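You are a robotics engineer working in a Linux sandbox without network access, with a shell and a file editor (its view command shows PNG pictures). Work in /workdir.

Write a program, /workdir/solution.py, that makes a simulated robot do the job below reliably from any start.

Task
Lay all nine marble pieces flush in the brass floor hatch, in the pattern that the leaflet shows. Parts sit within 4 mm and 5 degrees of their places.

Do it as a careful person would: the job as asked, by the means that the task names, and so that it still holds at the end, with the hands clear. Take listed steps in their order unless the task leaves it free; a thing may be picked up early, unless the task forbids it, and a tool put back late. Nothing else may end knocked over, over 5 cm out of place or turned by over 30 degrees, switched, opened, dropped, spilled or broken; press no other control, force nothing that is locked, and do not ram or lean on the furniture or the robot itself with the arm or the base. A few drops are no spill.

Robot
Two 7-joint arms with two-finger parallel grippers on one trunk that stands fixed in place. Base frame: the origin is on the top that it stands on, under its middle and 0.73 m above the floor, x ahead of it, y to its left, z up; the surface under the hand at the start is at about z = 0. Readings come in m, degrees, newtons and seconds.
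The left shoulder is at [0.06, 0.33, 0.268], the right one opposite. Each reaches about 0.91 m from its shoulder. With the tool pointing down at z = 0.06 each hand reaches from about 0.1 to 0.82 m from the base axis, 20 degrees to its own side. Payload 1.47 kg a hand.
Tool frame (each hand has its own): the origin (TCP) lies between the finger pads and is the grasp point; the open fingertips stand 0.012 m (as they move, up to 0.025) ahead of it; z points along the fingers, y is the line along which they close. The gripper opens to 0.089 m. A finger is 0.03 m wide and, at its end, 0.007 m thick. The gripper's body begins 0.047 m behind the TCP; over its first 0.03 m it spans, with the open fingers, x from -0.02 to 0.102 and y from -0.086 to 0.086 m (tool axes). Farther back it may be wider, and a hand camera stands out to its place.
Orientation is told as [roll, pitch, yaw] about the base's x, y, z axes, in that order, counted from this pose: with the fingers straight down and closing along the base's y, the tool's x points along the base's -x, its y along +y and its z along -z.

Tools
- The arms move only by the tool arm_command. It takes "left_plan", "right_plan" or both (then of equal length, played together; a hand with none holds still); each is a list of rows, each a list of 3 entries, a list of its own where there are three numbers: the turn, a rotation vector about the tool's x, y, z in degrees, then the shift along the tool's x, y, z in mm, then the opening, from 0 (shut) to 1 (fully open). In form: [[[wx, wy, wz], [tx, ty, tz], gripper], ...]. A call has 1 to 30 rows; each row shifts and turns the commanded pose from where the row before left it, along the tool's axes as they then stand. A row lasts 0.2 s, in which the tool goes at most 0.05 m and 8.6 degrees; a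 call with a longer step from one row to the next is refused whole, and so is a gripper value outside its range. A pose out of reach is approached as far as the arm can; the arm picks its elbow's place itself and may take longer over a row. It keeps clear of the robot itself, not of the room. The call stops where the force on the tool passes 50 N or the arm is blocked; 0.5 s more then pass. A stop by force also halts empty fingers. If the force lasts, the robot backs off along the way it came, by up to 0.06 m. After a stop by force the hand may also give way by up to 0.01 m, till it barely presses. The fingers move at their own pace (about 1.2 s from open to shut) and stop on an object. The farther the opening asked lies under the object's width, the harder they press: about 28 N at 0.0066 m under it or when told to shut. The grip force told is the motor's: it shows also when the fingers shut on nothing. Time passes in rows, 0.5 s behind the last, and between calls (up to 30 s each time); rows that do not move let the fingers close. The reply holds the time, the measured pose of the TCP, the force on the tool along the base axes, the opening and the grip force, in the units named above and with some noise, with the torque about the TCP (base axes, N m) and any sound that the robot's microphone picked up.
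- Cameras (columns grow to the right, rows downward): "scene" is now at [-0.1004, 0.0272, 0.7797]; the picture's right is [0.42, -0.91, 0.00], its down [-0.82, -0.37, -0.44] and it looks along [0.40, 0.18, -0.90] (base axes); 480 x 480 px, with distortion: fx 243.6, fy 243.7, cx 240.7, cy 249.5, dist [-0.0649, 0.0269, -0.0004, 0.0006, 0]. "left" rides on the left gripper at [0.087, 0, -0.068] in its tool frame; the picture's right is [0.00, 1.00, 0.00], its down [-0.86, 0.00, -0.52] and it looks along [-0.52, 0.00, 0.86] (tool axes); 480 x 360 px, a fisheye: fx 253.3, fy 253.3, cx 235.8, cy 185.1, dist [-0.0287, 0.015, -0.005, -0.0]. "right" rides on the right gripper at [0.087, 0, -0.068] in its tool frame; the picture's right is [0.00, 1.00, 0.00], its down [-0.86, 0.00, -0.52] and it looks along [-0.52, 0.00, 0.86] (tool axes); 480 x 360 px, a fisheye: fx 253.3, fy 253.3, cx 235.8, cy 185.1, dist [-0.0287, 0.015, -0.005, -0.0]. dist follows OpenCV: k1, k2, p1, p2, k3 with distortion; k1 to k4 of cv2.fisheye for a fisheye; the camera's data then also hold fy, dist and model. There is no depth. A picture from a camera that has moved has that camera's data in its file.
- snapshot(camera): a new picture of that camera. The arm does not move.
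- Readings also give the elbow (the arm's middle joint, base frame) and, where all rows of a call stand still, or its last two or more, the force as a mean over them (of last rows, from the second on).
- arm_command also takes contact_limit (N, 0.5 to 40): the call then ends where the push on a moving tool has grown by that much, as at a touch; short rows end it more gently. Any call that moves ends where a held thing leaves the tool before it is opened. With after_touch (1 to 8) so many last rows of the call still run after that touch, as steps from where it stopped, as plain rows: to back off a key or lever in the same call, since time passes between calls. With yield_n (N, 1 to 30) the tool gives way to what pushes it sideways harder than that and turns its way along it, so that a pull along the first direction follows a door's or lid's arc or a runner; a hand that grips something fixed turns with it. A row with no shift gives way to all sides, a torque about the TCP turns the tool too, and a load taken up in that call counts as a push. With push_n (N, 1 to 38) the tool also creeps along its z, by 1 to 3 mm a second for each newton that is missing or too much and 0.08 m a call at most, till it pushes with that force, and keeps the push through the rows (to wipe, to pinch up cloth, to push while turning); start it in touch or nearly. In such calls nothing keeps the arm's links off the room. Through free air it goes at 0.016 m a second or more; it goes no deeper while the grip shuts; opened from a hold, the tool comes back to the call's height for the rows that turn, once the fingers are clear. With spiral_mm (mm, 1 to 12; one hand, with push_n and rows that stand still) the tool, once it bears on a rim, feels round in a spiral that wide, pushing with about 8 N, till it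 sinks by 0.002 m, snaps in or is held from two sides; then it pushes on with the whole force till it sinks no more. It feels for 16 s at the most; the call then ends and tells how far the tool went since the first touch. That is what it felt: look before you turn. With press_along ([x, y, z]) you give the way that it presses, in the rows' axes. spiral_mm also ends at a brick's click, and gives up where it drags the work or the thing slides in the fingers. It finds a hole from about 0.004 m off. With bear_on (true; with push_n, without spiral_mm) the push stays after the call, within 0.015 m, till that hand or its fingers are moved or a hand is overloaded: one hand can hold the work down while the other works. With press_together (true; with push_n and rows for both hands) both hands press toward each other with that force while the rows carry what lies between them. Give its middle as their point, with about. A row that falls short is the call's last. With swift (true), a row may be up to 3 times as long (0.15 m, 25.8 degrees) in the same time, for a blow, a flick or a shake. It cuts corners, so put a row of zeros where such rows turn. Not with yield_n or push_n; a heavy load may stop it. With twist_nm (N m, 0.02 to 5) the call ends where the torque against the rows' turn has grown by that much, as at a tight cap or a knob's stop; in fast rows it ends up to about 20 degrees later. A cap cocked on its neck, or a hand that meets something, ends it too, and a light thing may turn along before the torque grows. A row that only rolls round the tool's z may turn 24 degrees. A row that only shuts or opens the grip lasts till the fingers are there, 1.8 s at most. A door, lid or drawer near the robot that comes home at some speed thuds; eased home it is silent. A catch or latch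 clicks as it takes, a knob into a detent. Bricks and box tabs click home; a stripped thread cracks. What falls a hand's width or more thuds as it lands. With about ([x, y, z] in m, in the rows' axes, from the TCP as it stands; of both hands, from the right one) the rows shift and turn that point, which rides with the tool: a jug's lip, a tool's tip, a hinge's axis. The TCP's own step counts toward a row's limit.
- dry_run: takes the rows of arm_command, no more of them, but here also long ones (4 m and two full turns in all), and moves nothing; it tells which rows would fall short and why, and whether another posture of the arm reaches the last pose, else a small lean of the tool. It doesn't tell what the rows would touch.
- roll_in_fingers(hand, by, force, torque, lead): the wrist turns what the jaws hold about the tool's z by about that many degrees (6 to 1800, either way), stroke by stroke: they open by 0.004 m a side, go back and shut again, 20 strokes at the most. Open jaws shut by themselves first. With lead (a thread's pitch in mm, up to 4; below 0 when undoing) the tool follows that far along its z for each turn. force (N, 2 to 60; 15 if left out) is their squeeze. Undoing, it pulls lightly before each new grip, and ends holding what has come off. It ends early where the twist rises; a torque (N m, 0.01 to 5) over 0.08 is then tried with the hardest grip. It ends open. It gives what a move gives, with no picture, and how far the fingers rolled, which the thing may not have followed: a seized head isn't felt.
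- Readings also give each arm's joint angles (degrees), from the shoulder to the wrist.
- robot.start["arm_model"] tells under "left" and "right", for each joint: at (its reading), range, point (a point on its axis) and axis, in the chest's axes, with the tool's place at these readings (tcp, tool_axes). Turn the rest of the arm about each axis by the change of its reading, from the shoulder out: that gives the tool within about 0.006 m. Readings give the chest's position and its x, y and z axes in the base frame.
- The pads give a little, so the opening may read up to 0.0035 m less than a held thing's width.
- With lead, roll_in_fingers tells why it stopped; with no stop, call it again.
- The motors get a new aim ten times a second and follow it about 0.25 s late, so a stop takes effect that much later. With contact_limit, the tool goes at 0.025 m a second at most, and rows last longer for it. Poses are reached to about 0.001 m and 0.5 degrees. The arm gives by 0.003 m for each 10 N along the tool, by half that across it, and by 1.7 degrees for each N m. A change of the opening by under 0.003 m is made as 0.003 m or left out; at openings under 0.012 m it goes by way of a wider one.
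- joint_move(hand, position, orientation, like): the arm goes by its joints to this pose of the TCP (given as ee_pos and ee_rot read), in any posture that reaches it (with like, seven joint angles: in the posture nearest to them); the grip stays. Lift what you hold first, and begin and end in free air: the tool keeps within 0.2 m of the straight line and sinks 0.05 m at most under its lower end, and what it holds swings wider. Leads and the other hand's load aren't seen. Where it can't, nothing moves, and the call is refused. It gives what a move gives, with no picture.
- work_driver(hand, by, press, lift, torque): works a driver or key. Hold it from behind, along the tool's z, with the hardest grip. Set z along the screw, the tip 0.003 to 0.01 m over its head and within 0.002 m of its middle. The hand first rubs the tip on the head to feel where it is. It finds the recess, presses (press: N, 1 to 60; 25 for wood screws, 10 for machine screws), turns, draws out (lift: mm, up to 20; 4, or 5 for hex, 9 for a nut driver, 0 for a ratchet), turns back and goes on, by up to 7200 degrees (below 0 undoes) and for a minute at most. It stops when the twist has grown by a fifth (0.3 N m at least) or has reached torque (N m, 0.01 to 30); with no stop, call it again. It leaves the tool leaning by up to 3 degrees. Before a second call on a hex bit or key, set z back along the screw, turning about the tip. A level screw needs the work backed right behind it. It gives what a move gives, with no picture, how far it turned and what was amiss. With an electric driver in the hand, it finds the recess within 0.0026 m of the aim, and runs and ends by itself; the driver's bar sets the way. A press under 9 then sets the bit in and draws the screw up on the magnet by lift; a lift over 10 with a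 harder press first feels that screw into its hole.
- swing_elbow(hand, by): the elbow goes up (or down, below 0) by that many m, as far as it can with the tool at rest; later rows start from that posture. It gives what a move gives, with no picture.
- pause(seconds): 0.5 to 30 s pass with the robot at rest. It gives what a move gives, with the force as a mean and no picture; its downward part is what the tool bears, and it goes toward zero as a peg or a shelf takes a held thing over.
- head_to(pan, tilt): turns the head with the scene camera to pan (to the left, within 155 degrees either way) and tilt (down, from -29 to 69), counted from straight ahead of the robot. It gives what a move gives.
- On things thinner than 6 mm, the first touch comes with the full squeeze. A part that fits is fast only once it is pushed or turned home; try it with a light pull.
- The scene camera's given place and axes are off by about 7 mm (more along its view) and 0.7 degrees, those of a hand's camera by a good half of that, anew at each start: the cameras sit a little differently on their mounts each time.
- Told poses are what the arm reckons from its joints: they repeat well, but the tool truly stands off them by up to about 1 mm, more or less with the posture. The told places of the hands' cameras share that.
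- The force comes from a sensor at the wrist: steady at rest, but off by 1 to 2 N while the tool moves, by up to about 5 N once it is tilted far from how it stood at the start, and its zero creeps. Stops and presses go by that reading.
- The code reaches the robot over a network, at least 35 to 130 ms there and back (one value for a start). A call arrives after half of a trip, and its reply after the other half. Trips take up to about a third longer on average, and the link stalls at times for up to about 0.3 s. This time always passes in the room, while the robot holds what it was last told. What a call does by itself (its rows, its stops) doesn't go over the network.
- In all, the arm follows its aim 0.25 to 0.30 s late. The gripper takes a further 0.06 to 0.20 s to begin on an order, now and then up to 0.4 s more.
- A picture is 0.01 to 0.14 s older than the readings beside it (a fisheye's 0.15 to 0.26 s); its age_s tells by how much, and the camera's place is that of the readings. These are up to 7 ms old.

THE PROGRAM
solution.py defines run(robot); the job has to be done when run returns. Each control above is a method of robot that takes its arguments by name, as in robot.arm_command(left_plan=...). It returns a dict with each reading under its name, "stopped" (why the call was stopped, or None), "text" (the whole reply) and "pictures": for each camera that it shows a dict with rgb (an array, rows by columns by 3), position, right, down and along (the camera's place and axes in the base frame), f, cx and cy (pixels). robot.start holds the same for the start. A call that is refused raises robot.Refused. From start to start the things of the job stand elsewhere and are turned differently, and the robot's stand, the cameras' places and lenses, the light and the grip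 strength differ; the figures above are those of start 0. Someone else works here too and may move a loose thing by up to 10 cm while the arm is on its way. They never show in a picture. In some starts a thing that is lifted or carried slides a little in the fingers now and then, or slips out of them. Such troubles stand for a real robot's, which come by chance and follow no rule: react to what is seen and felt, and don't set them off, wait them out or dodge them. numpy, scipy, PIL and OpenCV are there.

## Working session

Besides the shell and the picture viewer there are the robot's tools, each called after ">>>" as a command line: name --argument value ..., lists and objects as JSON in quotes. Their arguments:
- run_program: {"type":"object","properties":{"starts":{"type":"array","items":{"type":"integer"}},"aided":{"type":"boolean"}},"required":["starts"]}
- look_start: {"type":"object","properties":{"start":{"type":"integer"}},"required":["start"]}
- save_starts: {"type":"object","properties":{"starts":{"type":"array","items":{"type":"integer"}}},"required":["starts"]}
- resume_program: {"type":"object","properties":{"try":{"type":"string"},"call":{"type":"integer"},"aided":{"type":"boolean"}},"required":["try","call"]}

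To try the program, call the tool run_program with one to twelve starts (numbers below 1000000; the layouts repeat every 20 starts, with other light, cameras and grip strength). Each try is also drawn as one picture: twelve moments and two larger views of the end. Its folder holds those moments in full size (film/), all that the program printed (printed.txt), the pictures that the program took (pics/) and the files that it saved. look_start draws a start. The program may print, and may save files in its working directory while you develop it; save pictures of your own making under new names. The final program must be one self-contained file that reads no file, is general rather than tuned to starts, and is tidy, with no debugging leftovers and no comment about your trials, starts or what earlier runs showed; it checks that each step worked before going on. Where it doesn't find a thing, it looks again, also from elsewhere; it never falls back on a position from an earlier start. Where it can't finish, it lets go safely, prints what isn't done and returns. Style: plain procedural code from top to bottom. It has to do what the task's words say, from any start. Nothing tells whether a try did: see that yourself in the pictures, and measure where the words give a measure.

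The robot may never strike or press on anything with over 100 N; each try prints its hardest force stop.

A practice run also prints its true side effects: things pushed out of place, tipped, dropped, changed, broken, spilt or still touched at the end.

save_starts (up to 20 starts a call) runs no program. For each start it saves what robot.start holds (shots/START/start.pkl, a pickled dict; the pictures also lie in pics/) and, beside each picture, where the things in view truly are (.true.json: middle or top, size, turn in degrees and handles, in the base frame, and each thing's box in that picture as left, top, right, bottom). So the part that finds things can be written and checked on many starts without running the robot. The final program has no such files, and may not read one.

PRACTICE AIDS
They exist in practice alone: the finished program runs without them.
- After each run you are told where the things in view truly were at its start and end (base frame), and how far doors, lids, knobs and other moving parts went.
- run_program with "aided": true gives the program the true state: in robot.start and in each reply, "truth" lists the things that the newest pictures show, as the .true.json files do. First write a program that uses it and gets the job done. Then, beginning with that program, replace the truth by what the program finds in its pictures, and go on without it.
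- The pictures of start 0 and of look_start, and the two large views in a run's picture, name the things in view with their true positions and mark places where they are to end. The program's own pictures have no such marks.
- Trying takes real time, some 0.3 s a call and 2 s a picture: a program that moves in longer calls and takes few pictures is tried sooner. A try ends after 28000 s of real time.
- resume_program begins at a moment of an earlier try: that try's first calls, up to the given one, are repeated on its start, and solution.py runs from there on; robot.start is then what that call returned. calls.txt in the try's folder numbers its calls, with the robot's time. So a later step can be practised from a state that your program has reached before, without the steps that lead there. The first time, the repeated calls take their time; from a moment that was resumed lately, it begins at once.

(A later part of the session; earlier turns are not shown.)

View /workdir/v/a.png

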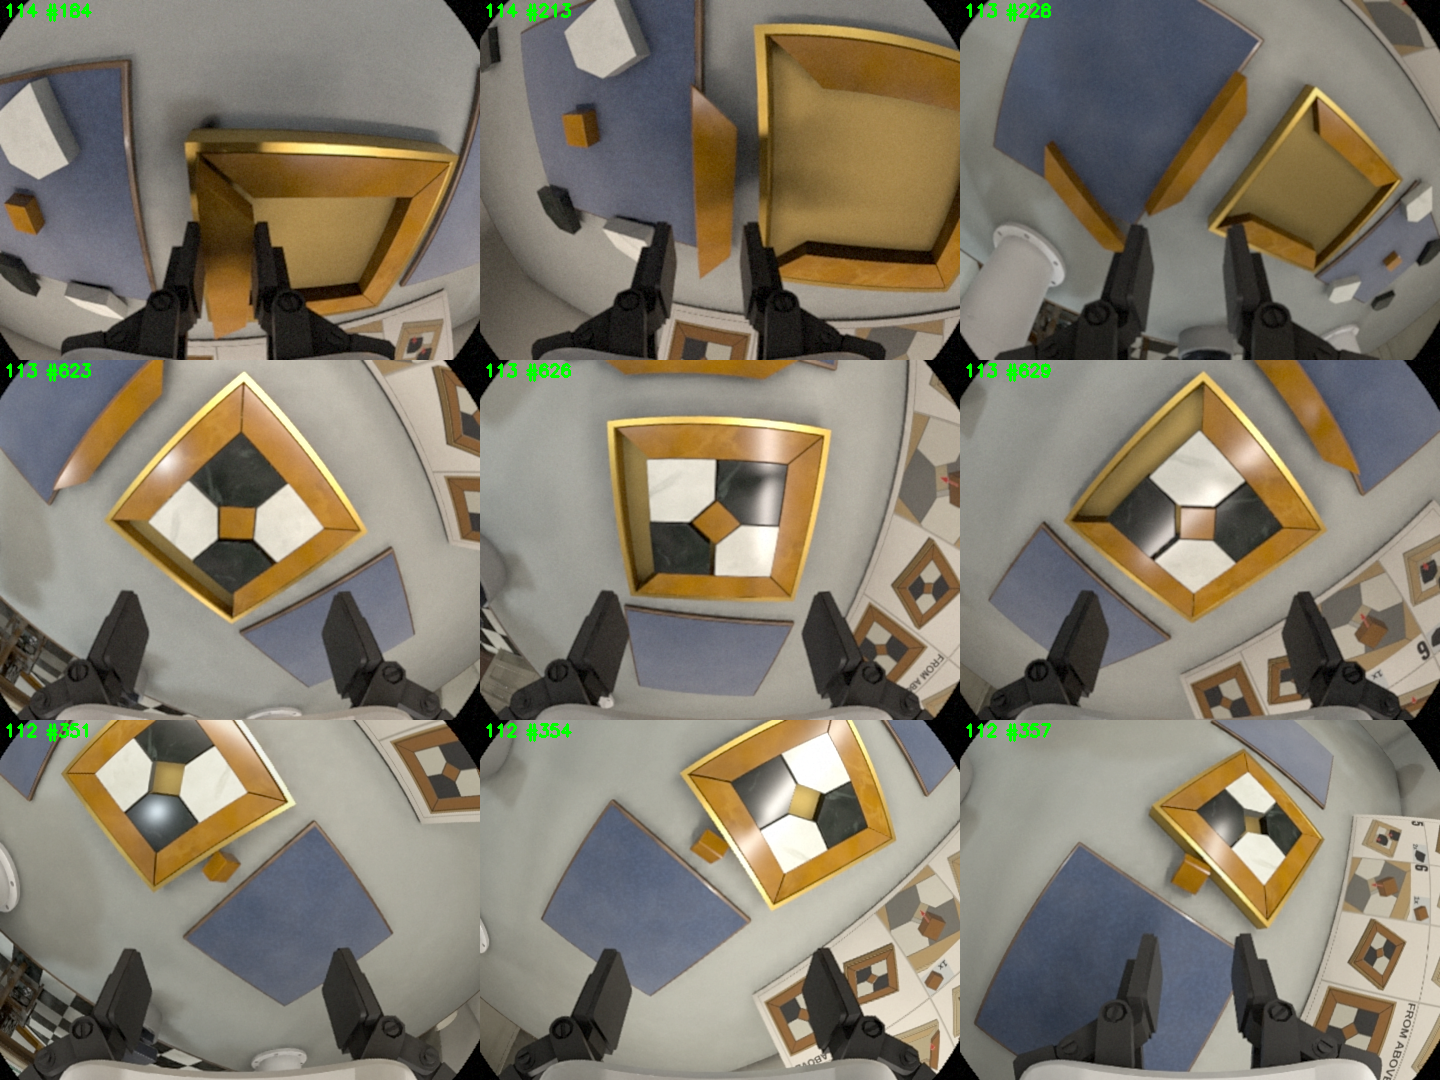

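```bash
cd /workdir && wc -l src/*.py && cat src/a_geom.py src/b_fit.py
```

```text
  106 src/a_geom.py
  247 src/b_fit.py
  200 src/c_find.py
  289 src/d_move.py
  158 src/e_survey.py
  442 src/f_handle.py
  112 src/g_job.py
 1554 total
"""Lays the nine marble pieces in the brass floor hatch, in the leaflet's order and pattern.

Lengths are in metres, angles in degrees, poses are 4 x 4 matrices in the base frame.
"""
import itertools

import cv2
import numpy as np
from scipy.spatial.transform import Rotation

MM = 0.001
THICK = 16 * MM
RIM_TOP = 22 * MM
RIM_OUTER = 81 * MM
RIM_INNER = 76 * MM
WALL = 75.3 * MM
STRIP = MM * np.array([[-74.3, -12.2], [74.3, -12.2], [49.9, 12.2], [-49.9, 12.2]])
TILE = MM * np.array([[24.7, 24.7], [-24.7, 24.7], [-24.7, -6.0], [-6.0, -24.7], [24.7, -24.7]])
SQUARE = np.array([[1.0, 1.0], [-1.0, 1.0], [-1.0, -1.0], [1.0, -1.0]])
OUTLINE = {"strip": STRIP, "white": TILE, "black": TILE, "diamond": 13.1 * MM * SQUARE}
WIDTH = {kind: np.ptp(outline[:, 1]) for kind, outline in OUTLINE.items()}
# The leaflet is a tent; this is its printed side, from the middle of its foot.
LEAFLET = np.array([[0.0, 0.21, 0.0], [0.0, -0.21, 0.0], [0.135, -0.21, 0.265], [0.135, 0.21, 0.265]])


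# ---------------------------------------------------------------- poses and outlines

def pose(x=0.0, y=0.0, z=0.0, yaw=0.0, pitch=0.0, roll=0.0):
    T = np.eye(4)
    T[:3, :3] = Rotation.from_euler("xyz", [roll, pitch, yaw], degrees=True).as_matrix()
    T[:3, 3] = x, y, z
    return T


def nudge(step):
    """The pose of a shift (first three numbers) and a rotation vector in radians (last three)."""
    T = np.eye(4)
    T[:3, :3] = Rotation.from_rotvec(step[3:]).as_matrix()
    T[:3, 3] = step[:3]
    return T


def step_of(T):
    return np.concatenate([T[:3, 3], Rotation.from_matrix(T[:3, :3]).as_rotvec()])


def inverse(T):
    return np.linalg.inv(T)


def apply(T, points):
    return points @ T[:3, :3].T + T[:3, 3]


def unit(v):
    return v / np.maximum(np.linalg.norm(v, axis=-1, keepdims=True), 1e-12)


def wrap(angle, period=360):
    return (angle + period / 2) % period - period / 2


def yaw_of(T):
    return np.degrees(np.arctan2(T[1, 0], T[0, 0]))


def level_pose(T, z):
    return pose(T[0, 3], T[1, 3], z, yaw_of(T))


def tilt_of(T):
    return np.degrees(np.arccos(min(1.0, abs(T[2, 2]))))


def stands(T):
    """Whether a piece in that pose stands on its side."""
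    return tilt_of(T) > 70


def apart(a, b):
    """The distance between two poses, seen from above."""
    return np.hypot(*(a - b)[:2, 3])


def at_height(outline, z):
    return np.column_stack([outline, np.full(len(outline), z)])


def corners(kind):
    return np.vstack([at_height(OUTLINE[kind], z) for z in (THICK / 2, -THICK / 2)])


def side_normals(outline):
    along = unit(np.roll(outline, -1, 0) - outline)
    return np.column_stack([along[:, 1], -along[:, 0]])


def along_outline(outline, spacing, margin=0.0):
    """Evenly spaced points on a closed outline, each with the number of its side."""
    points, sides = [], []
    for i, (a, b) in enumerate(zip(outline, np.roll(outline, -1, 0))):
        length = np.linalg.norm(b - a)
        count = max(3, int(length / spacing))
        points.append(a + np.linspace(margin, length - margin, count)[:, None] * (b - a) / length)
        sides += [i] * count
    return np.vstack(points), np.array(sides)


# ---------------------------------------------------------------- edge models

def edge_ring(outline, z, face, spacing, inward=False, tint=(0, 0, 0)):
    """Rows of (point, direction, normal of the level face, normal of the side face, tint) round an outline.

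    The tint is a mix of red, green and blue that has to fall off across the edge, away from the body.
    """
    points, sides = along_outline(outline, spacing, 2.5 * MM)
    normal = at_height(side_normals(outline)[sides], 0.0)
    rows = at_height(points, z), np.cross([0, 0, 1], normal), [0, 0, face], -normal if inward else normal, tint
    return np.stack(np.broadcast_arrays(*rows), 1)


def piece_edges(kind):
    """A piece's upper and lower edges; the tiles and the diamond are undercut."""
    spacing = {"strip": 4 * MM, "diamond": 2 * MM}.get(kind, 3 * MM)
    top, bottom = (edge_ring(OUTLINE[kind], face * THICK / 2, face, spacing) for face in (1, -1))
    top[:, 0] -= 0.15 * MM * top[:, 3]
    bottom[:, 0] -= (0.3 if kind == "strip" else 1.0) * MM * bottom[:, 3]
    return np.vstack([top, bottom])


def corner_edges(kind):
    """The short edges that join a piece's top to its underside."""
    normals = at_height(side_normals(OUTLINE[kind]), 0.0)
    return np.array([[[x, y, z], [0, 0, 1], before, after, [0, 0, 0]] for z in np.linspace(-6 * MM, 6 * MM, 7)
                     for (x, y), before, after in zip(OUTLINE[kind], np.roll(normals, 1, 0), normals)])


def leaflet_edges():
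    sheet = pose(pitch=-np.degrees(np.arctan2(LEAFLET[2, 2], LEAFLET[2, 0])))[:3, :3]
    return edge_ring((LEAFLET @ sheet)[:, :2], 0.0, 1, 10 * MM) @ sheet.T


EDGES = {kind: piece_edges(kind) for kind in OUTLINE}
EDGES["leaflet"] = leaflet_edges()
BRASS_TINT = (0, 2, -1)
EDGES["hatch"] = np.vstack([edge_ring(RIM_OUTER * SQUARE, 0.0, 1, 5 * MM, tint=BRASS_TINT),
                            edge_ring(RIM_INNER * SQUARE, 0.0, 1, 5 * MM, inward=True, tint=BRASS_TINT),
                            edge_ring(RIM_OUTER * SQUARE, -RIM_TOP, -1, 10 * MM)])


# ---------------------------------------------------------------- pictures

def to_pixels(view, points):
    """Projects base frame points through the view's lens."""
    local = (points - view["pose"][:3, 3]) @ view["pose"][:3, :3]
    x, y, z = local[..., 0], local[..., 1], local[..., 2]
    k = view["dist"]
    if view["model"] == "fisheye":
        radius = np.maximum(np.hypot(x, y), 1e-9)
        angle = np.minimum(np.arctan2(radius, z), np.pi / 2)
        a2 = angle * angle
        scale = angle * (1 + a2 * (k[0] + a2 * (k[1] + a2 * (k[2] + a2 * k[3])))) / radius
        u, v = x * scale, y * scale
    else:
        a, b = x / np.maximum(z, 1e-3), y / np.maximum(z, 1e-3)
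        r2 = a * a + b * b
        scale = 1 + r2 * (k[0] + r2 * (k[1] + r2 * k[4]))
        u = a * scale + 2 * k[2] * a * b + k[3] * (r2 + 2 * a * a)
        v = b * scale + 2 * k[3] * a * b + k[2] * (r2 + 2 * b * b)
    return np.stack([view["f"] * u + view["cx"], view["fy"] * v + view["cy"]], -1)


def sample(image, pixels, how=cv2.INTER_LINEAR):
    flat = np.clip(pixels, -999, 9999).astype(np.float32).reshape(len(pixels), -1, 2)
    return cv2.remap(image, flat, None, how).reshape(pixels.shape[:-1] + image.shape[2:])


def cover(view, points, margin=3):
    """The view with the convex body spanned by the points blanked out."""
    pairs = points[:, None, None] + np.linspace(0, 1, 5)[:, None] * (points[None, :, None] - points[:, None, None])
    hull = cv2.convexHull(np.round(to_pixels(view, pairs.reshape(-1, 3))).astype(np.int32))
    clear = view["clear"].copy()
    cv2.fillConvexPoly(clear, hull, 0)
    cv2.polylines(clear, [hull], True, 0, 2 * margin)
    return dict(view, clear=clear)


def fingertip_reach(width):
    """How far the fingertips stand ahead of the TCP; the jaws swing on 55 mm links."""
    return np.sqrt((55 * MM) ** 2 - ((width - 19 * MM) / 2) ** 2) - 30 * MM


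def box(xs, ys, zs):
    return np.array([[x, y, z] for x in xs for y in ys for z in zs])


def finger_boxes(width):
    """Boxes in the tool frame round each finger's pad and round its knuckle."""
    tip, boxes = fingertip_reach(width), []
    for side in (1, -1):
        inner = side * width / 2
        boxes.append(box([-16 * MM, 16 * MM], [inner, inner + side * 8 * MM], [tip, tip - 40 * MM]))
        boxes.append(np.vstack([box([-18 * MM, 18 * MM], [inner, inner + side * 16 * MM], [tip - 30 * MM]),
                                box([-20 * MM, 20 * MM], [side * 15 * MM, inner + side * 50 * MM], [-47 * MM])]))
    return boxes


def make_view(picture, mount=np.eye(4), tool=None, width=None):
    """A picture with its camera's pose and masks: what the lens shows well, and what of that is clear of fingers."""
    camera = np.eye(4)
    camera[:3, :3] = Rotation.from_matrix(np.column_stack([picture[k] for k in ("right", "down", "along")])).as_matrix()
    camera[:3, 3] = picture["position"]
    rows, columns = picture["rgb"].shape[:2]
    clear = np.zeros((rows, columns), np.uint8)
    clear[4:-4, 4:-4] = 1
    view = {key: picture[key] for key in ("f", "fy", "cx", "cy", "dist", "model")}
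    view.update(pose=camera @ mount, image=picture["rgb"].astype(np.float32), lens=clear, clear=clear, tool=tool)
    if tool is not None:
        v, u = np.mgrid[:rows, :columns]
        clear[(np.hypot(u - view["cx"], v - view["cy"]) > 245) | (v > rows - 30)] = 0
        for body in finger_boxes(width):
            view = cover(view, apply(tool, body), 4)
    return view


# ---------------------------------------------------------------- fitting a model to edges

PROFILE_STEP = 0.5


def trace(view, edges, T, reach):
    """Looks across each visible model edge.

    Gives the edge strength at offsets of -reach to reach pixels, and how many pixels the edge
    moves for a small step of the model's pose and of the camera's pose.
    """
    points = apply(T, edges[:, 0])
    to_eye = unit(view["pose"][:3, 3] - points) @ T[:3, :3]
    level, side = (to_eye * edges[:, 2]).sum(1), (to_eye * edges[:, 3]).sum(1)
    pixels = to_pixels(view, points)
    seen = ((level > 0) | (side > 0.12)) & (sample(view["clear"], pixels[:, None], cv2.INTER_NEAREST)[:, 0] > 0)
    if not seen.any():
        return np.zeros((0, int(2 * reach / PROFILE_STEP) + 1)), np.zeros((0, 6)), np.zeros((0, 6)), edges[:0]
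    points, pixels, edges = points[seen], pixels[seen], edges[seen]
    slope = np.stack([to_pixels(view, points + 1e-4 * axis) - pixels for axis in T[:3, :3].T], 2) / 1e-4
    tangent = unit(np.einsum("nij,nj->ni", slope, edges[:, 1]))
    normal = tangent[:, ::-1] * [1, -1]
    normal[np.einsum("ni,nij,nj->n", normal, slope, edges[:, 3]) < 0] *= -1
    offsets = np.arange(-reach - 1, reach + 1.01, PROFILE_STEP)
    grid = (pixels[:, None, None] + offsets[:, None, None] * normal[:, None, None]
            + np.arange(-2, 3)[:, None] * tangent[:, None, None])
    colour = np.sqrt(np.maximum(sample(view["image"], grid, cv2.INTER_CUBIC).mean(2), 0) + 10)
    change = colour[:, 4:] - colour[:, :-4]
    strength = np.linalg.norm(change, axis=2) * (np.einsum("nki,ni->nk", change, edges[:, 4]) <= 0)
    pull = np.einsum("ni,nij->nj", normal, slope)
    by_model = np.hstack([pull, np.cross(edges[:, 0], pull)])
    in_camera = inverse(view["pose"]) @ T
    pull = pull @ in_camera[:3, :3].T
    by_camera = -np.hstack([pull, np.cross(apply(in_camera, edges[:, 0]), pull)])
    return strength, by_model, by_camera, edges


def peaks(strength):
    """The strength at its local maxima, and their offsets in pixels."""
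    before, middle, after = strength[:, :-2], strength[:, 1:-1], strength[:, 2:]
    height = np.where((middle >= before) & (middle > after), middle, 0.0)
    fine = 0.5 * (before - after) / np.minimum(before - 2 * middle + after, -1e-6)
    offset = (np.arange(middle.shape[1]) - middle.shape[1] // 2 + np.clip(fine, -1, 1)) * PROFILE_STEP
    return height, offset


def weight_of(height):
    """Counts a clear edge as 1 and grain as 0."""
    return height ** 2 / (height ** 2 + 0.6 ** 2)


def nearest_edges(strength):
    """For each profile the offset of the edge that belongs to it, and how clear that edge is."""
    height, offset = peaks(strength)
    best = np.argmax(weight_of(height) * np.exp(-offset ** 2 / 4.5), 1)
    rows = np.arange(len(best))
    return offset[rows, best], weight_of(height[rows, best])


def search_step(traces, spread, pixel_tolerance, random):
    """The pose step, among many drawn within the spread, that lays most of the model on edges."""
    height, _ = peaks(np.vstack([t[0] for t in traces]))
    slopes = np.vstack([t[1] for t in traces])
    bins = np.arange(height.shape[1])
    bell = np.exp(-0.5 * ((bins[:, None] - bins) * PROFILE_STEP / pixel_tolerance) ** 2)
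    reward = np.pad((weight_of(height)[:, None, :] * bell).max(2), ((0, 0), (1, 1)))
    rows = np.arange(len(reward))

    def score(steps):
        columns = np.rint(steps @ slopes.T / PROFILE_STEP).astype(int) + reward.shape[1] // 2
        return reward[rows, np.clip(columns, 0, reward.shape[1] - 1)].mean(1) - 0.002 * ((steps / spread) ** 2).sum(1)

    steps = random.normal(size=(1500, 6)) * spread
    steps[0] = 0
    for scale in (0.5, 0.35, 0.25, 0.15, 0.1, 0.05):
        best = steps[np.argsort(-score(steps))[:40]]
        scatter = random.normal(size=(600, 6)) * spread * scale * (random.random((600, 6)) < 0.6)
        steps = np.vstack([best, np.repeat(best, 15, 0) + scatter])
    return steps[np.argmax(score(steps))]


def fit(views, edges, guess, doubt):
    """Fits a model to the views, from a guess with that doubt along and about the model's three axes.

    Gives the pose and the share of the model's visible edges that the pictures bear out.
    """
    spread = np.concatenate([doubt[:3], np.radians(doubt[3:])]) + 1e-6
    random = np.random.default_rng(0)
    T = guess
    for scale, tolerance in ((1.0, 1.5), (0.4, 0.9)):
        slopes = np.vstack([trace(view, edges, T, 1)[1] for view in views])
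        if len(slopes) < 12:
            return guess, 0.0
        reach = int(np.clip(3 * np.linalg.norm(slopes * spread * scale, axis=1).mean(), 3, 30))
        T = T @ nudge(search_step([trace(view, edges, T, reach) for view in views], spread * scale, tolerance, random))
    for _ in range(6):
        traces = [trace(view, edges, T, 3) for view in views]
        slopes = np.vstack([t[1] for t in traces])
        if len(slopes) < 12:
            return guess, 0.0
        offset, clarity = nearest_edges(np.vstack([t[0] for t in traces]))
        weight = clarity / (1 + (offset / 0.6) ** 2)
        drift = step_of(inverse(guess) @ T)
        T = T @ nudge(np.linalg.solve(slopes.T * weight @ slopes + np.diag(1 / spread ** 2),
                                      slopes.T @ (weight * offset) - drift / spread ** 2))
    return T, float(np.mean(clarity * np.exp(-offset ** 2 / 2)))


def fit_mount(views, hatch):
    """Finds how a hand camera truly sits on its mount, and the hatch's pose, from several views of the hatch."""
    spread = np.array([0.02, 0.02, 0.5 * MM, 1e-5, 1e-5, 0.1] + [4 * MM] * 3 + [0.007] * 3)
    mount = np.eye(4)
    for _ in range(3):
        rows, wanted = [], []
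        for view in (dict(view, pose=view["pose"] @ mount) for view in views):
            T, support = fit([view], EDGES["hatch"], hatch, [4 * MM, 4 * MM, 4 * MM, 0.3, 0.3, 1])
            if support > 0.4:
                strength, by_model, by_camera, _ = trace(view, EDGES["hatch"], T, 3)
                offset, clarity = nearest_edges(strength)
                weight = np.sqrt(clarity / (1 + (offset / 0.6) ** 2))
                rows.append(np.hstack([by_model, by_camera]) * weight[:, None])
                wanted.append((offset + by_model @ step_of(inverse(hatch) @ T) + by_camera @ step_of(mount)) * weight)
        if len(rows) < 3:
            return None
        rows, wanted = np.vstack(rows + [np.diag(3 / spread)]), np.concatenate(wanted + [np.zeros(12)])
        step = np.linalg.lstsq(rows, wanted, rcond=None)[0]
        mount, hatch = nudge(step[6:]), level_pose(hatch @ nudge(step[:6]), RIM_TOP)
    return mount, hatch
```

```bash
cd /workdir && cat src/c_find.py src/d_move.py
```

```text
# ---------------------------------------------------------------- finding things

WORKSPACE = np.array([[0.0, -0.5], [0.64, 0.72]])
CELL = 2 * MM
BRASS_REDNESS = 1.13


def likeness(kind, rgb):
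    """A value that is higher by 1 or more on a thing of this kind than on what lies round it."""
    tone = np.sqrt(np.maximum(rgb, 0) + 10)
    if kind == "hatch":
        return (tone[..., 1] - tone[..., 2]) / 1.5
    if kind == "white":
        return tone.min(-1) / 1.3
    if kind == "black":
        return -tone.max(-1) / 1.3
    return (tone[..., 0] - tone[..., 1]) / 0.8


def probes(kind):
    """Pairs of points just inside and just outside the outline of a kind."""
    outline = RIM_OUTER * SQUARE if kind == "hatch" else OUTLINE[kind]
    spacing, gap = {"hatch": (20 * MM, 5 * MM), "strip": (10 * MM, 3 * MM)}.get(kind, (8 * MM, 3 * MM))
    points, sides = along_outline(outline, spacing, 5 * MM)
    normals = side_normals(outline)[sides]
    return at_height(points - gap * normals, 0.0), at_height(points + gap * normals, 0.0)


def upper_face(kind, T):
    """The map from a piece's outline to the face that it turns up."""
    if stands(T):
        return level_pose(T, T[2, 3] + WIDTH[kind] / 2) @ np.diag([1, THICK / WIDTH[kind], 1, 1])
    return T @ pose(z=THICK / 2)


def contrast(view, kind, T):
    """The share of a piece's outline along which the view shows the right step in colour."""
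    inner, outer = (to_pixels(view, apply(upper_face(kind, T), p))[:, None] for p in probes(kind))
    seen = (sample(view["clear"], inner, cv2.INTER_NEAREST) & sample(view["clear"], outer, cv2.INTER_NEAREST)) > 0
    step = likeness(kind, sample(view["image"], inner)) - likeness(kind, sample(view["image"], outer))
    return float(np.mean(np.clip(step, -0.5, 1) * seen))


def tones_on(view, kind, T):
    """The tones of those points on a piece's upper face that are in view."""
    points = np.vstack([probes(kind)[0] * scale for scale in (0.4, 0.8)])
    pixels = to_pixels(view, apply(upper_face(kind, T), points))[:, None]
    seen = sample(view["clear"], pixels, cv2.INTER_NEAREST)[:, 0] > 0
    return np.sqrt(sample(view["image"], pixels)[seen, 0] + 10)


def has_colour(view, kind, T):
    """Whether the view shows the kind's colour at that pose.

    Amber is redder than brass, or pink under glare. The tiles are grey, and glare leaves part of a black one dark.
    """
    tones = tones_on(view, kind, T)
    if len(tones) < 10:
        return False
    red, green, blue = np.median(tones, 0)
    cast = view["brass"] / BRASS_REDNESS
    if kind in ("strip", "diamond"):
        pink = red - green * cast > max(0.8, 0.75 * (green - blue))
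        return pink or red / green > view["brass"] + 0.045
    darkest = np.percentile(tones.mean(1), 15) / np.sqrt(np.median(view["image"][view["clear"] > 0]) + 10)
    return np.ptp([red / cast, green, blue * cast]) < 2.6 and (darkest > 0.95 if kind == "white" else darkest < 1.1)


def candidates(view, kind, count, area=WORKSPACE):
    """The places in the area where the view, seen from above, looks most like the kind: (score, x, y, yaw)."""
    pad = 64
    xs, ys = (np.arange(low - pad * CELL, high + pad * CELL, CELL) for low, high in area.T)
    pixels = to_pixels(view, np.stack(np.broadcast_arrays(xs[:, None], ys, RIM_TOP), -1))
    seen = sample(view["clear"], pixels, cv2.INTER_NEAREST) > 0
    value = np.where(seen, likeness(kind, sample(view["image"], pixels)), np.nan).astype(np.float32)
    shape = (len(xs) - 2 * pad, len(ys) - 2 * pad)
    best, best_yaw = np.zeros(shape, np.float32), np.zeros(shape)
    period, step = {"hatch": (90, 3), "strip": (360, 4), "diamond": (90, 15)}.get(kind, (360, 10))
    for yaw in range(0, period, step):
        inner, outer = (np.rint(apply(pose(yaw=yaw), p)[:, :2] / CELL).astype(int) + pad for p in probes(kind))
        score = np.zeros(shape, np.float32)
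        for (a, b), (c, d) in zip(inner, outer):
            difference = value[a:a + shape[0], b:b + shape[1]] - value[c:c + shape[0], d:d + shape[1]]
            score += np.clip(cv2.patchNaNs(difference, 0.0), -0.5, 1)
        best_yaw[score > best] = yaw
        best = np.maximum(best, score)
    best = cv2.GaussianBlur(best / len(inner), (0, 0), 0.7)
    found = []
    for _ in range(count):
        i, j = np.unravel_index(np.argmax(best), shape)
        if best[i, j] > 0.45:
            found.append((float(best[i, j]), xs[i + pad], ys[j + pad], best_yaw[i, j]))
        cv2.circle(best, (int(j), int(i)), 14, 0, -1)
    return found


def find_hatch(view):
    """The pose of the middle of the hatch's rim, with its x axis as near to straight ahead as may be."""
    for score, x, y, yaw in candidates(view, "hatch", 1):
        if score > 0.6:
            return pose(x, y, RIM_TOP, wrap(yaw, 90))
    return None


def find_leaflet(view):
    """The pose of the middle of the leaflet's foot, from the pale sheet's outline round its drawings."""
    along, sheet = np.linspace(0.05, 0.95, 9), LEAFLET[[1, 3]] - LEAFLET[0]
    spots = [(u, v) for u in along for v in (0, 1)] + [(u, v) for u in (0, 1) for v in along]
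    outward = np.array([[(u == 1) - 1.0 * (u == 0), (v == 1) - 1.0 * (v == 0)] for u, v in spots]) * [0.02, 0.03]
    inner, outer = (LEAFLET[0] + (np.array(spots) + sign * outward) @ sheet for sign in (-0.6, 1))
    drawings = LEAFLET[0] + np.array([[u, v] for u in (0.14, 0.38, 0.62, 0.86) for v in (0.2, 0.62)]) @ sheet
    tone = np.sqrt(view["image"] + 10)
    bright = tone.sum(2)
    warm = cv2.GaussianBlur(tone[..., 0] - tone[..., 2], (0, 0), 2)
    warm -= np.median(warm)
    feet = np.array([[x, y, 0] for x in np.arange(0.3, 0.75, 0.006) for y in np.arange(-0.3, 0.6, 0.008)])
    best = (0.45, None)
    for yaw in range(-36, 37, 3):
        spots_in, spots_out, spots_drawn = (to_pixels(view, feet[:, None] + apply(pose(yaw=yaw), p))
                                            for p in (inner, outer, drawings))
        score = 0.7 * np.clip((sample(bright, spots_in) - sample(bright, spots_out)) / 3, -0.5, 1).mean(1)
        score += 0.3 * np.clip(sample(warm, spots_drawn), 0, 1).mean(1)
        if score.max() > best[0]:
            best = (score.max(), pose(*feet[np.argmax(score)], yaw))
    return best[1]


def support_of(fitted):
    return fitted[1]


def fit_lying(views, kind, guess, shift, any_way_round):
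    """Fits a piece that lies flat or leans on something."""
    turns = {"strip": (0, 180), "diamond": (0,)}.get(kind, (0, 90, 180, 270)) if any_way_round else (0,)
    doubt = [shift, shift, 3 * MM, 10, 4, 2] if kind == "strip" else [shift, shift, 3 * MM, 9, 9, 5]
    first = max((fit(views, EDGES[kind], guess @ pose(yaw=turn), doubt) for turn in turns), key=support_of)
    leaning, support = max(first, fit(views, EDGES[kind], first[0], doubt), key=support_of)
    flat = fit(views, EDGES[kind], level_pose(leaning, leaning[2, 3]), [1.5 * MM, 1.5 * MM, 3 * MM, 0, 0, 1.5])
    # What leans stands on the table or higher, and rises by at least the thickness of a board.
    underside = apply(leaning, at_height(OUTLINE[kind], -THICK / 2))[:, 2]
    if np.ptp(underside) > 6 * MM and underside.min() > -3 * MM and support > support_of(flat) + 0.04:
        return leaning, support
    return flat


def fit_standing(views, kind, guess):
    """Fits a strip or the diamond that stands on its side."""
    edges = np.vstack([EDGES[kind], corner_edges(kind)])
    turns = [pose(roll=90), pose(roll=-90) if kind == "strip" else pose(yaw=90, roll=90)]
    doubt = [5 * MM, 4 * MM, 5 * MM, 0, 2 if kind == "strip" else 4, 0]
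    return max((fit(views, edges, level_pose(guess, guess[2, 3]) @ turn, doubt) for turn in turns), key=support_of)


def fit_piece(views, kind, guess, shift=3 * MM, any_way_round=False):
    """Fits a loose piece however it has come to rest. Gives its pose and support."""
    lying = fit_lying(views, kind, level_pose(guess, guess[2, 3]) if stands(guess) else guess, shift, any_way_round)
    if kind in ("white", "black"):
        return lying
    standing = fit_standing(views, kind, guess if stands(guess) else lying[0])
    return standing if support_of(standing) > max(support_of(lying) + 0.04, 0.65) else lying


def gap_between(a, b):
    """The width of the gap between two convex outlines; below 0 where they overlap."""
    def beyond(first, second):
        normals = side_normals(first)
        return ((second @ normals.T).min(0) - (first * normals).sum(1)).max()
    return max(beyond(a, b), beyond(b, a))


def footprint(kind, T):
    """A piece's outline as seen from above."""
    return cv2.convexHull(apply(T, corners(kind))[:, :2].round(4).astype(np.float32))[:, 0].astype(float)


def find_pieces(views, kind, count, taken, area=WORKSPACE):
    """Up to count pieces of a kind, best first, that do not coincide with any of the taken (kind, pose)."""
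    spots = [spot for view in views for spot in candidates(view, kind, count + 5, area)]
    guesses = []
    for _, x, y, yaw in sorted(spots, reverse=True):
        guess = pose(x, y, RIM_TOP - THICK / 2, yaw)
        if not any(apart(guess, other) < 8 * MM for other in guesses + [T for k, T in taken if k == kind]):
            guesses.append(guess)
    scored = []
    for guess in guesses[:2 * count + 4]:
        T, support = fit_piece(views, kind, guess, 4 * MM, any_way_round=True)
        colour = max(contrast(view, kind, T) * has_colour(view, kind, T) for view in views)
        # Glare washes a black tile out, so a clear outline makes up for weak contrast.
        needed = 0.25 if kind == "black" and support > 0.8 else 0.55
        if support > 0.6 and colour > needed and -2 * MM < T[2, 3] < 50 * MM:
            scored.append((support + colour, T))
    found = []
    for _, T in sorted(scored, key=lambda s: -s[0]):
        others = taken + [(kind, other) for other in found]
        if all(gap_between(footprint(kind, T), footprint(k, other)) > -6 * MM or T[2, 3] > other[2, 3] + 7 * MM
               for k, other in others):
            found.append(T)
    return found[:count]


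# ---------------------------------------------------------------- moving the hands

SIDE = {"left": 1, "right": -1}
OTHER = {"left": "right", "right": "left"}
SHOULDER = {hand: np.array([0.06, 0.33 * side, 0.268]) for hand, side in SIDE.items()}
DOWN = np.diag([-1.0, 1.0, -1.0, 1.0])
FULL_OPENING = 89 * MM
CARRY_HEIGHT = 0.078
# At this height the fingers pass over the leaflet and the wrist stays under the shelf on the wall.
TOP_HEIGHT = 0.3
# An arm's usual joint angles when it reaches toward the middle of the table.
POSTURE = [40, -5, 0, 115, 0, 65, -50]

# What the program knows: the last reading and the busy hand; each hand's opening, its camera's mount and how red
# brass looks to it; the poses of the hatch and the leaflet; the loose pieces and the filled places;
# finds that a closer look did not bear out, tool poses that failed, and the drags and presses already made.
known = {}


def reading(hand, name):
    return known["reading"][hand + "_" + name]


def wrench(hand):
    return np.concatenate([reading(hand, "wrist_force"), reading(hand, "wrist_torque")])


def tool_pose(hand):
    roll, pitch, yaw = reading(hand, "ee_rot")
    return pose(*reading(hand, "ee_pos"), yaw, pitch, roll) @ DOWN


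def upright(x, y, z, heading, lean=0.0):
    """A tool pose pointing down; with lean the camera's side rises."""
    return pose(x, y, z, heading, lean) @ DOWN


def heading_of(tool):
    return yaw_of(tool @ DOWN)


def raised(T, by):
    return pose(z=by) @ T


def raised_to(T, height):
    return raised(T, max(0.0, height - T[2, 3]))


def backed_off(tool, by):
    return tool @ pose(z=-by)


def mismatch(a, b):
    """How far two poses are apart, with a turn counted at an arm of 0.1 m."""
    step = step_of(inverse(a) @ b)
    return np.linalg.norm(step[:3]) + 0.1 * np.linalg.norm(step[3:])


def bearing(hand, tool):
    x, y = tool[:2, 3] - SHOULDER[hand][:2]
    return np.degrees(np.arctan2(y, x))


def wrist_angle(hand, tool):
    """Where the wrist stands in its one turn of travel, from 0 to 360."""
    return (heading_of(tool) - bearing(hand, tool)) % 360


def interpolate(hand, waypoints, step=40 * MM, turn_step=8.0):
    """Poses from the tool through the waypoints, turning the way round that the wrist allows."""
    path = [tool_pose(hand)]
    wrist = 180 + SIDE[hand] * reading(hand, "joint angles")[6]
    wrist += wrap(wrist_angle(hand, path[0]) - wrist)
    for goal in waypoints:
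        start = path[-1]
        turn = wrap(heading_of(goal) - heading_of(start))
        wrist += turn - wrap(bearing(hand, goal) - bearing(hand, start))
        detour = 360 * (int(wrist < -12) - int(wrist > 372)) * (mismatch(start, goal) > 40 * MM)
        turn, wrist = turn + detour, wrist + detour
        lean = step_of(inverse(pose(yaw=turn) @ start) @ goal) * [0, 0, 0, 1, 1, 1]
        distance = np.linalg.norm(goal[:3, 3] - start[:3, 3])
        count = int(np.ceil(max(distance / step, (abs(turn) + np.degrees(np.linalg.norm(lean))) / turn_step) - 1e-6))
        for share in np.arange(1, count + 1) / max(count, 1):
            T = pose(yaw=turn * share) @ start @ nudge(lean * share)
            T[:3, 3] = start[:3, 3] + share * (goal[:3, 3] - start[:3, 3])
            path.append(T)
    return path


def rows_of(path, opening):
    steps = [step_of(inverse(a) @ b) for a, b in zip(path, path[1:])]
    grip = float(np.clip(opening / FULL_OPENING, 0, 1))
    return [[np.degrees(s[3:]).tolist(), (s[:3] / MM).tolist(), grip] for s in steps]


def move(robot, hand, waypoints, step=40 * MM, settle=0, **limits):
    """Moves through the waypoints and rests for settle rows. Tells whether the hand got there unhindered."""
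    path = interpolate(hand, waypoints, step)
    path += [path[-1]] * settle
    for first in range(0, len(path) - 1, 30):
        part = path[first:first + 31]
        known["reading"] = robot.arm_command(**{hand + "_plan": rows_of(part, known["opening"][hand])}, **limits)
        if known["reading"]["stopped"] or mismatch(part[-1], tool_pose(hand)) > 12 * MM:
            return False
    return True


def creep(robot, hand, waypoints, force=3.0, step=1.5 * MM):
    """Moves slowly and stops at a touch. Tells whether nothing was touched."""
    return move(robot, hand, waypoints, step, contact_limit=force)


def set_opening(robot, hand, opening):
    known["opening"][hand] = opening
    move(robot, hand, [], settle=1)


def in_reach(robot, hand, waypoints):
    path = interpolate(hand, waypoints, 80 * MM, 30.0)
    if len(path) > 31:
        path = interpolate(hand, waypoints, 300 * MM, 90.0)
    if len(path) < 2:
        return True
    try:
        return "fall short" not in robot.dry_run(**{hand + "_plan": rows_of(path, known["opening"][hand])})["text"]
    except robot.Refused:
        return False


def look(robot, hand):
    picture = robot.snapshot(camera=hand)["pictures"][hand]
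    view = make_view(picture, known["mount"][hand], tool_pose(hand), reading(hand, "gripper_width"))
    return dict(view, brass=known["brass"][hand])


def look_from_head(robot):
    return dict(make_view(robot.snapshot(camera="scene")["pictures"]["scene"]), brass=BRASS_REDNESS)


def gate(hand):
    """A high pose in front of the hand's own shoulder, where the elbow swings freely."""
    return upright(0.3, 0.27 * SIDE[hand], TOP_HEIGHT, 90 * SIDE[hand])


def rest(hand):
    return upright(0.22, 0.58 * SIDE[hand], TOP_HEIGHT, 90 * SIDE[hand])


def parked(hand):
    return mismatch(tool_pose(hand), rest(hand)) < 15 * MM


def raise_elbow(robot, hand):
    known["reading"] = robot.swing_elbow(hand=hand, by=0.3)


def unwind(robot, hand):
    """Turns the shoulder's joints back to the usual posture, at a reach where that hardly moves the tool."""
    position, heading = [0.4, 0.04 * SIDE[hand], TOP_HEIGHT], 90 * SIDE[hand]
    if move(robot, hand, [upright(*position, heading)]):
        try:
            known["reading"] = robot.joint_move(hand=hand, position=position, orientation=[0, 0, heading], like=POSTURE)
        except robot.Refused as refusal:
            print("The arm keeps its posture:", refusal)


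def park(robot, hand):
    """Takes the hand up and out to its own side, in the usual posture and with the elbow upright."""
    if not parked(hand):
        move(robot, hand, [raised_to(tool_pose(hand), TOP_HEIGHT)])
        if move(robot, hand, [gate(hand)]):
            if reading(hand, "joint angles")[1] > 0:
                unwind(robot, hand)
            if move(robot, hand, [gate(hand), rest(hand)]):
                raise_elbow(robot, hand)


def take_turn(robot, hand):
    """Makes room for this hand, and brings it forward if it is parked or its shoulder has wound itself round."""
    park(robot, OTHER[hand])
    known["busy"] = hand
    if reading(hand, "joint angles")[2] > 120:
        park(robot, hand)
    if parked(hand):
        move(robot, hand, [gate(hand)])
        raise_elbow(robot, hand)


# ---------------------------------------------------------------- keeping clear

def lattice(xs, ys, zs, spacing):
    return box(*(np.linspace(a, b, 2 + int(abs(b - a) / spacing)) for a, b in (xs, ys, zs)))


# The gripper's knuckles, its camera and the wrist, as points in the tool frame.
HAND_BODY = np.vstack([lattice((-0.02, 0.02), (-0.086, 0.086), (-0.047, -0.11), 0.03),
                       lattice((0.02, 0.105), (-0.04, 0.04), (-0.047, -0.12), 0.03),
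                       lattice((-0.045, 0.045), (-0.05, 0.05), (-0.11, -0.3), 0.05)])


def distance_to(points, outline, T, bottom, top):
    """How far the points keep from a prism on the outline; below 0 where one is inside."""
    local = apply(inverse(T), points)
    normals = side_normals(outline)
    beside = (local[:, :2] @ normals.T - (outline * normals).sum(1)).max(1)
    return np.maximum(beside, np.maximum(bottom - local[:, 2], local[:, 2] - top)).min()


def room_by_leaflet(points):
    section = np.array([[0.0, 0.0], [0.193, 0.0], LEAFLET[2, ::2]])
    return distance_to(points, section, known["leaflet"] @ pose(roll=90), -0.21, 0.21)


def room_by_robot(hand, points):
    """How far the points keep from the arm's own foot, from the other arm and from the head's post."""
    columns = np.array([SHOULDER[hand][:2], SHOULDER[OTHER[hand]][:2], [0.0, 0.0]])
    return (np.linalg.norm(points[:, None, :2] - columns, axis=2) - [0.066, 0.1, 0.05]).min()


def room_by_pieces(points, pieces):
    """How far the points keep from the pieces (kind, pose) and from the hatch's walls."""
    wall = np.array([[RIM_OUTER, RIM_OUTER], [WALL, RIM_OUTER], [WALL, -RIM_OUTER], [RIM_OUTER, -RIM_OUTER]])
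    room = [distance_to(points, wall, known["hatch"] @ pose(yaw=yaw), -RIM_TOP, 0.0) for yaw in (0, 90, 180, 270)]
    return min(room + [distance_to(points, OUTLINE[kind], T, -THICK / 2, THICK / 2) for kind, T in pieces])


def wrist_of(tool):
    return tool[:3, 3] - 0.247 * tool[:3, 2]


def room_in_reach(hand, tool):
    """How far the wrist keeps from the arm's folded and stretched limits, and from the other arm."""
    own, other = wrist_of(tool) - SHOULDER[hand], wrist_of(tool) - SHOULDER[OTHER[hand]]
    span = np.hypot(np.hypot(*own[:2]) - 0.076, own[2])
    return min(span - 0.095, 0.645 - span, np.hypot(*other[:2]) - 0.24)


def awkwardness(hand, tool):
    """Small for a tool pose with room to spare, more as it gets tight, infinite where it can't be."""
    body = apply(tool, HAND_BODY)
    leaflet, reach, columns = room_by_leaflet(body), room_in_reach(hand, tool), room_by_robot(hand, body)
    floor = body[:, 2].min() - 33 * MM
    if leaflet < 5 * MM or reach < 0 or columns < 0 or floor < 0:
        return np.inf
    wrist = abs(wrist_angle(hand, tool) - 180)
    shortfalls = [1 - leaflet / 0.06, 1 - reach / 0.04, 1 - columns / 0.04, 1 - floor / 0.025, (wrist - 155) / 40]
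    return sum(max(0.0, s) for s in shortfalls) + np.hypot(*(tool[:3, 3] - SHOULDER[hand])[:2])


def take_route(robot, hand, goal, height, load, onward):
    """Goes to the goal by the first route, at that height or more, that is clear of the leaflet and in reach."""
    start, body = tool_pose(hand), np.vstack([HAND_BODY, load])
    at_start, at_goal = (room_by_leaflet(apply(T, body)) for T in (start, goal))
    needed = min(27 * MM, at_start, at_goal) - 2 * MM
    if at_goal < 3 * MM:
        return False
    middle = (start[1, 3] + goal[1, 3]) / 2
    spots = [(0.3, start[1, 3]), (0.26, middle), (0.27, 0.05), (0.3, middle)]
    for level in (height, max(height, 0.15), TOP_HEIGHT):
        up, over = (raised_to(T, level) for T in (start, goal))
        turns = [[upright(*spot, up[2, 3], heading_of(T)) for T in (start, goal)] for spot in spots]
        routes = [[up] + turn + [over, goal] for turn in [[]] + turns]
        clear = [route for route in routes
                 if min(room_by_leaflet(apply(T, body)) for T in interpolate(hand, route)) > needed]
        for route in clear[:1] + clear[1:][-1:]:
            if in_reach(robot, hand, route + list(onward)):
                return move(robot, hand, route, settle=1)
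    return False


def travel(robot, hand, goal, height=CARRY_HEIGHT, load=np.zeros((0, 3)), onward=()):
    """Goes to the goal at that height or more. Tells whether the hand got there.

    The load is what the hand holds, as points in the tool frame; the onward poses have to be in reach too.
    An elbow that a reach close to the shoulder has swung aside is set upright before a long way.
    """
    start = tool_pose(hand)
    elbow = apply(pose(yaw=-bearing(hand, start)), reading(hand, "elbow") - SHOULDER[hand])
    if abs(elbow[1]) > 0.13 and apart(start, goal) > 0.08:
        height, spot = max(height, CARRY_HEIGHT), start.copy()
        spot[:3, 3] = *gate(hand)[:2, 3], max(height, start[2, 3])
        if take_route(robot, hand, spot, height, load, ()):
            raise_elbow(robot, hand)
        elif known["reading"]["stopped"]:
            return False
    return take_route(robot, hand, goal, height, load, onward)
```

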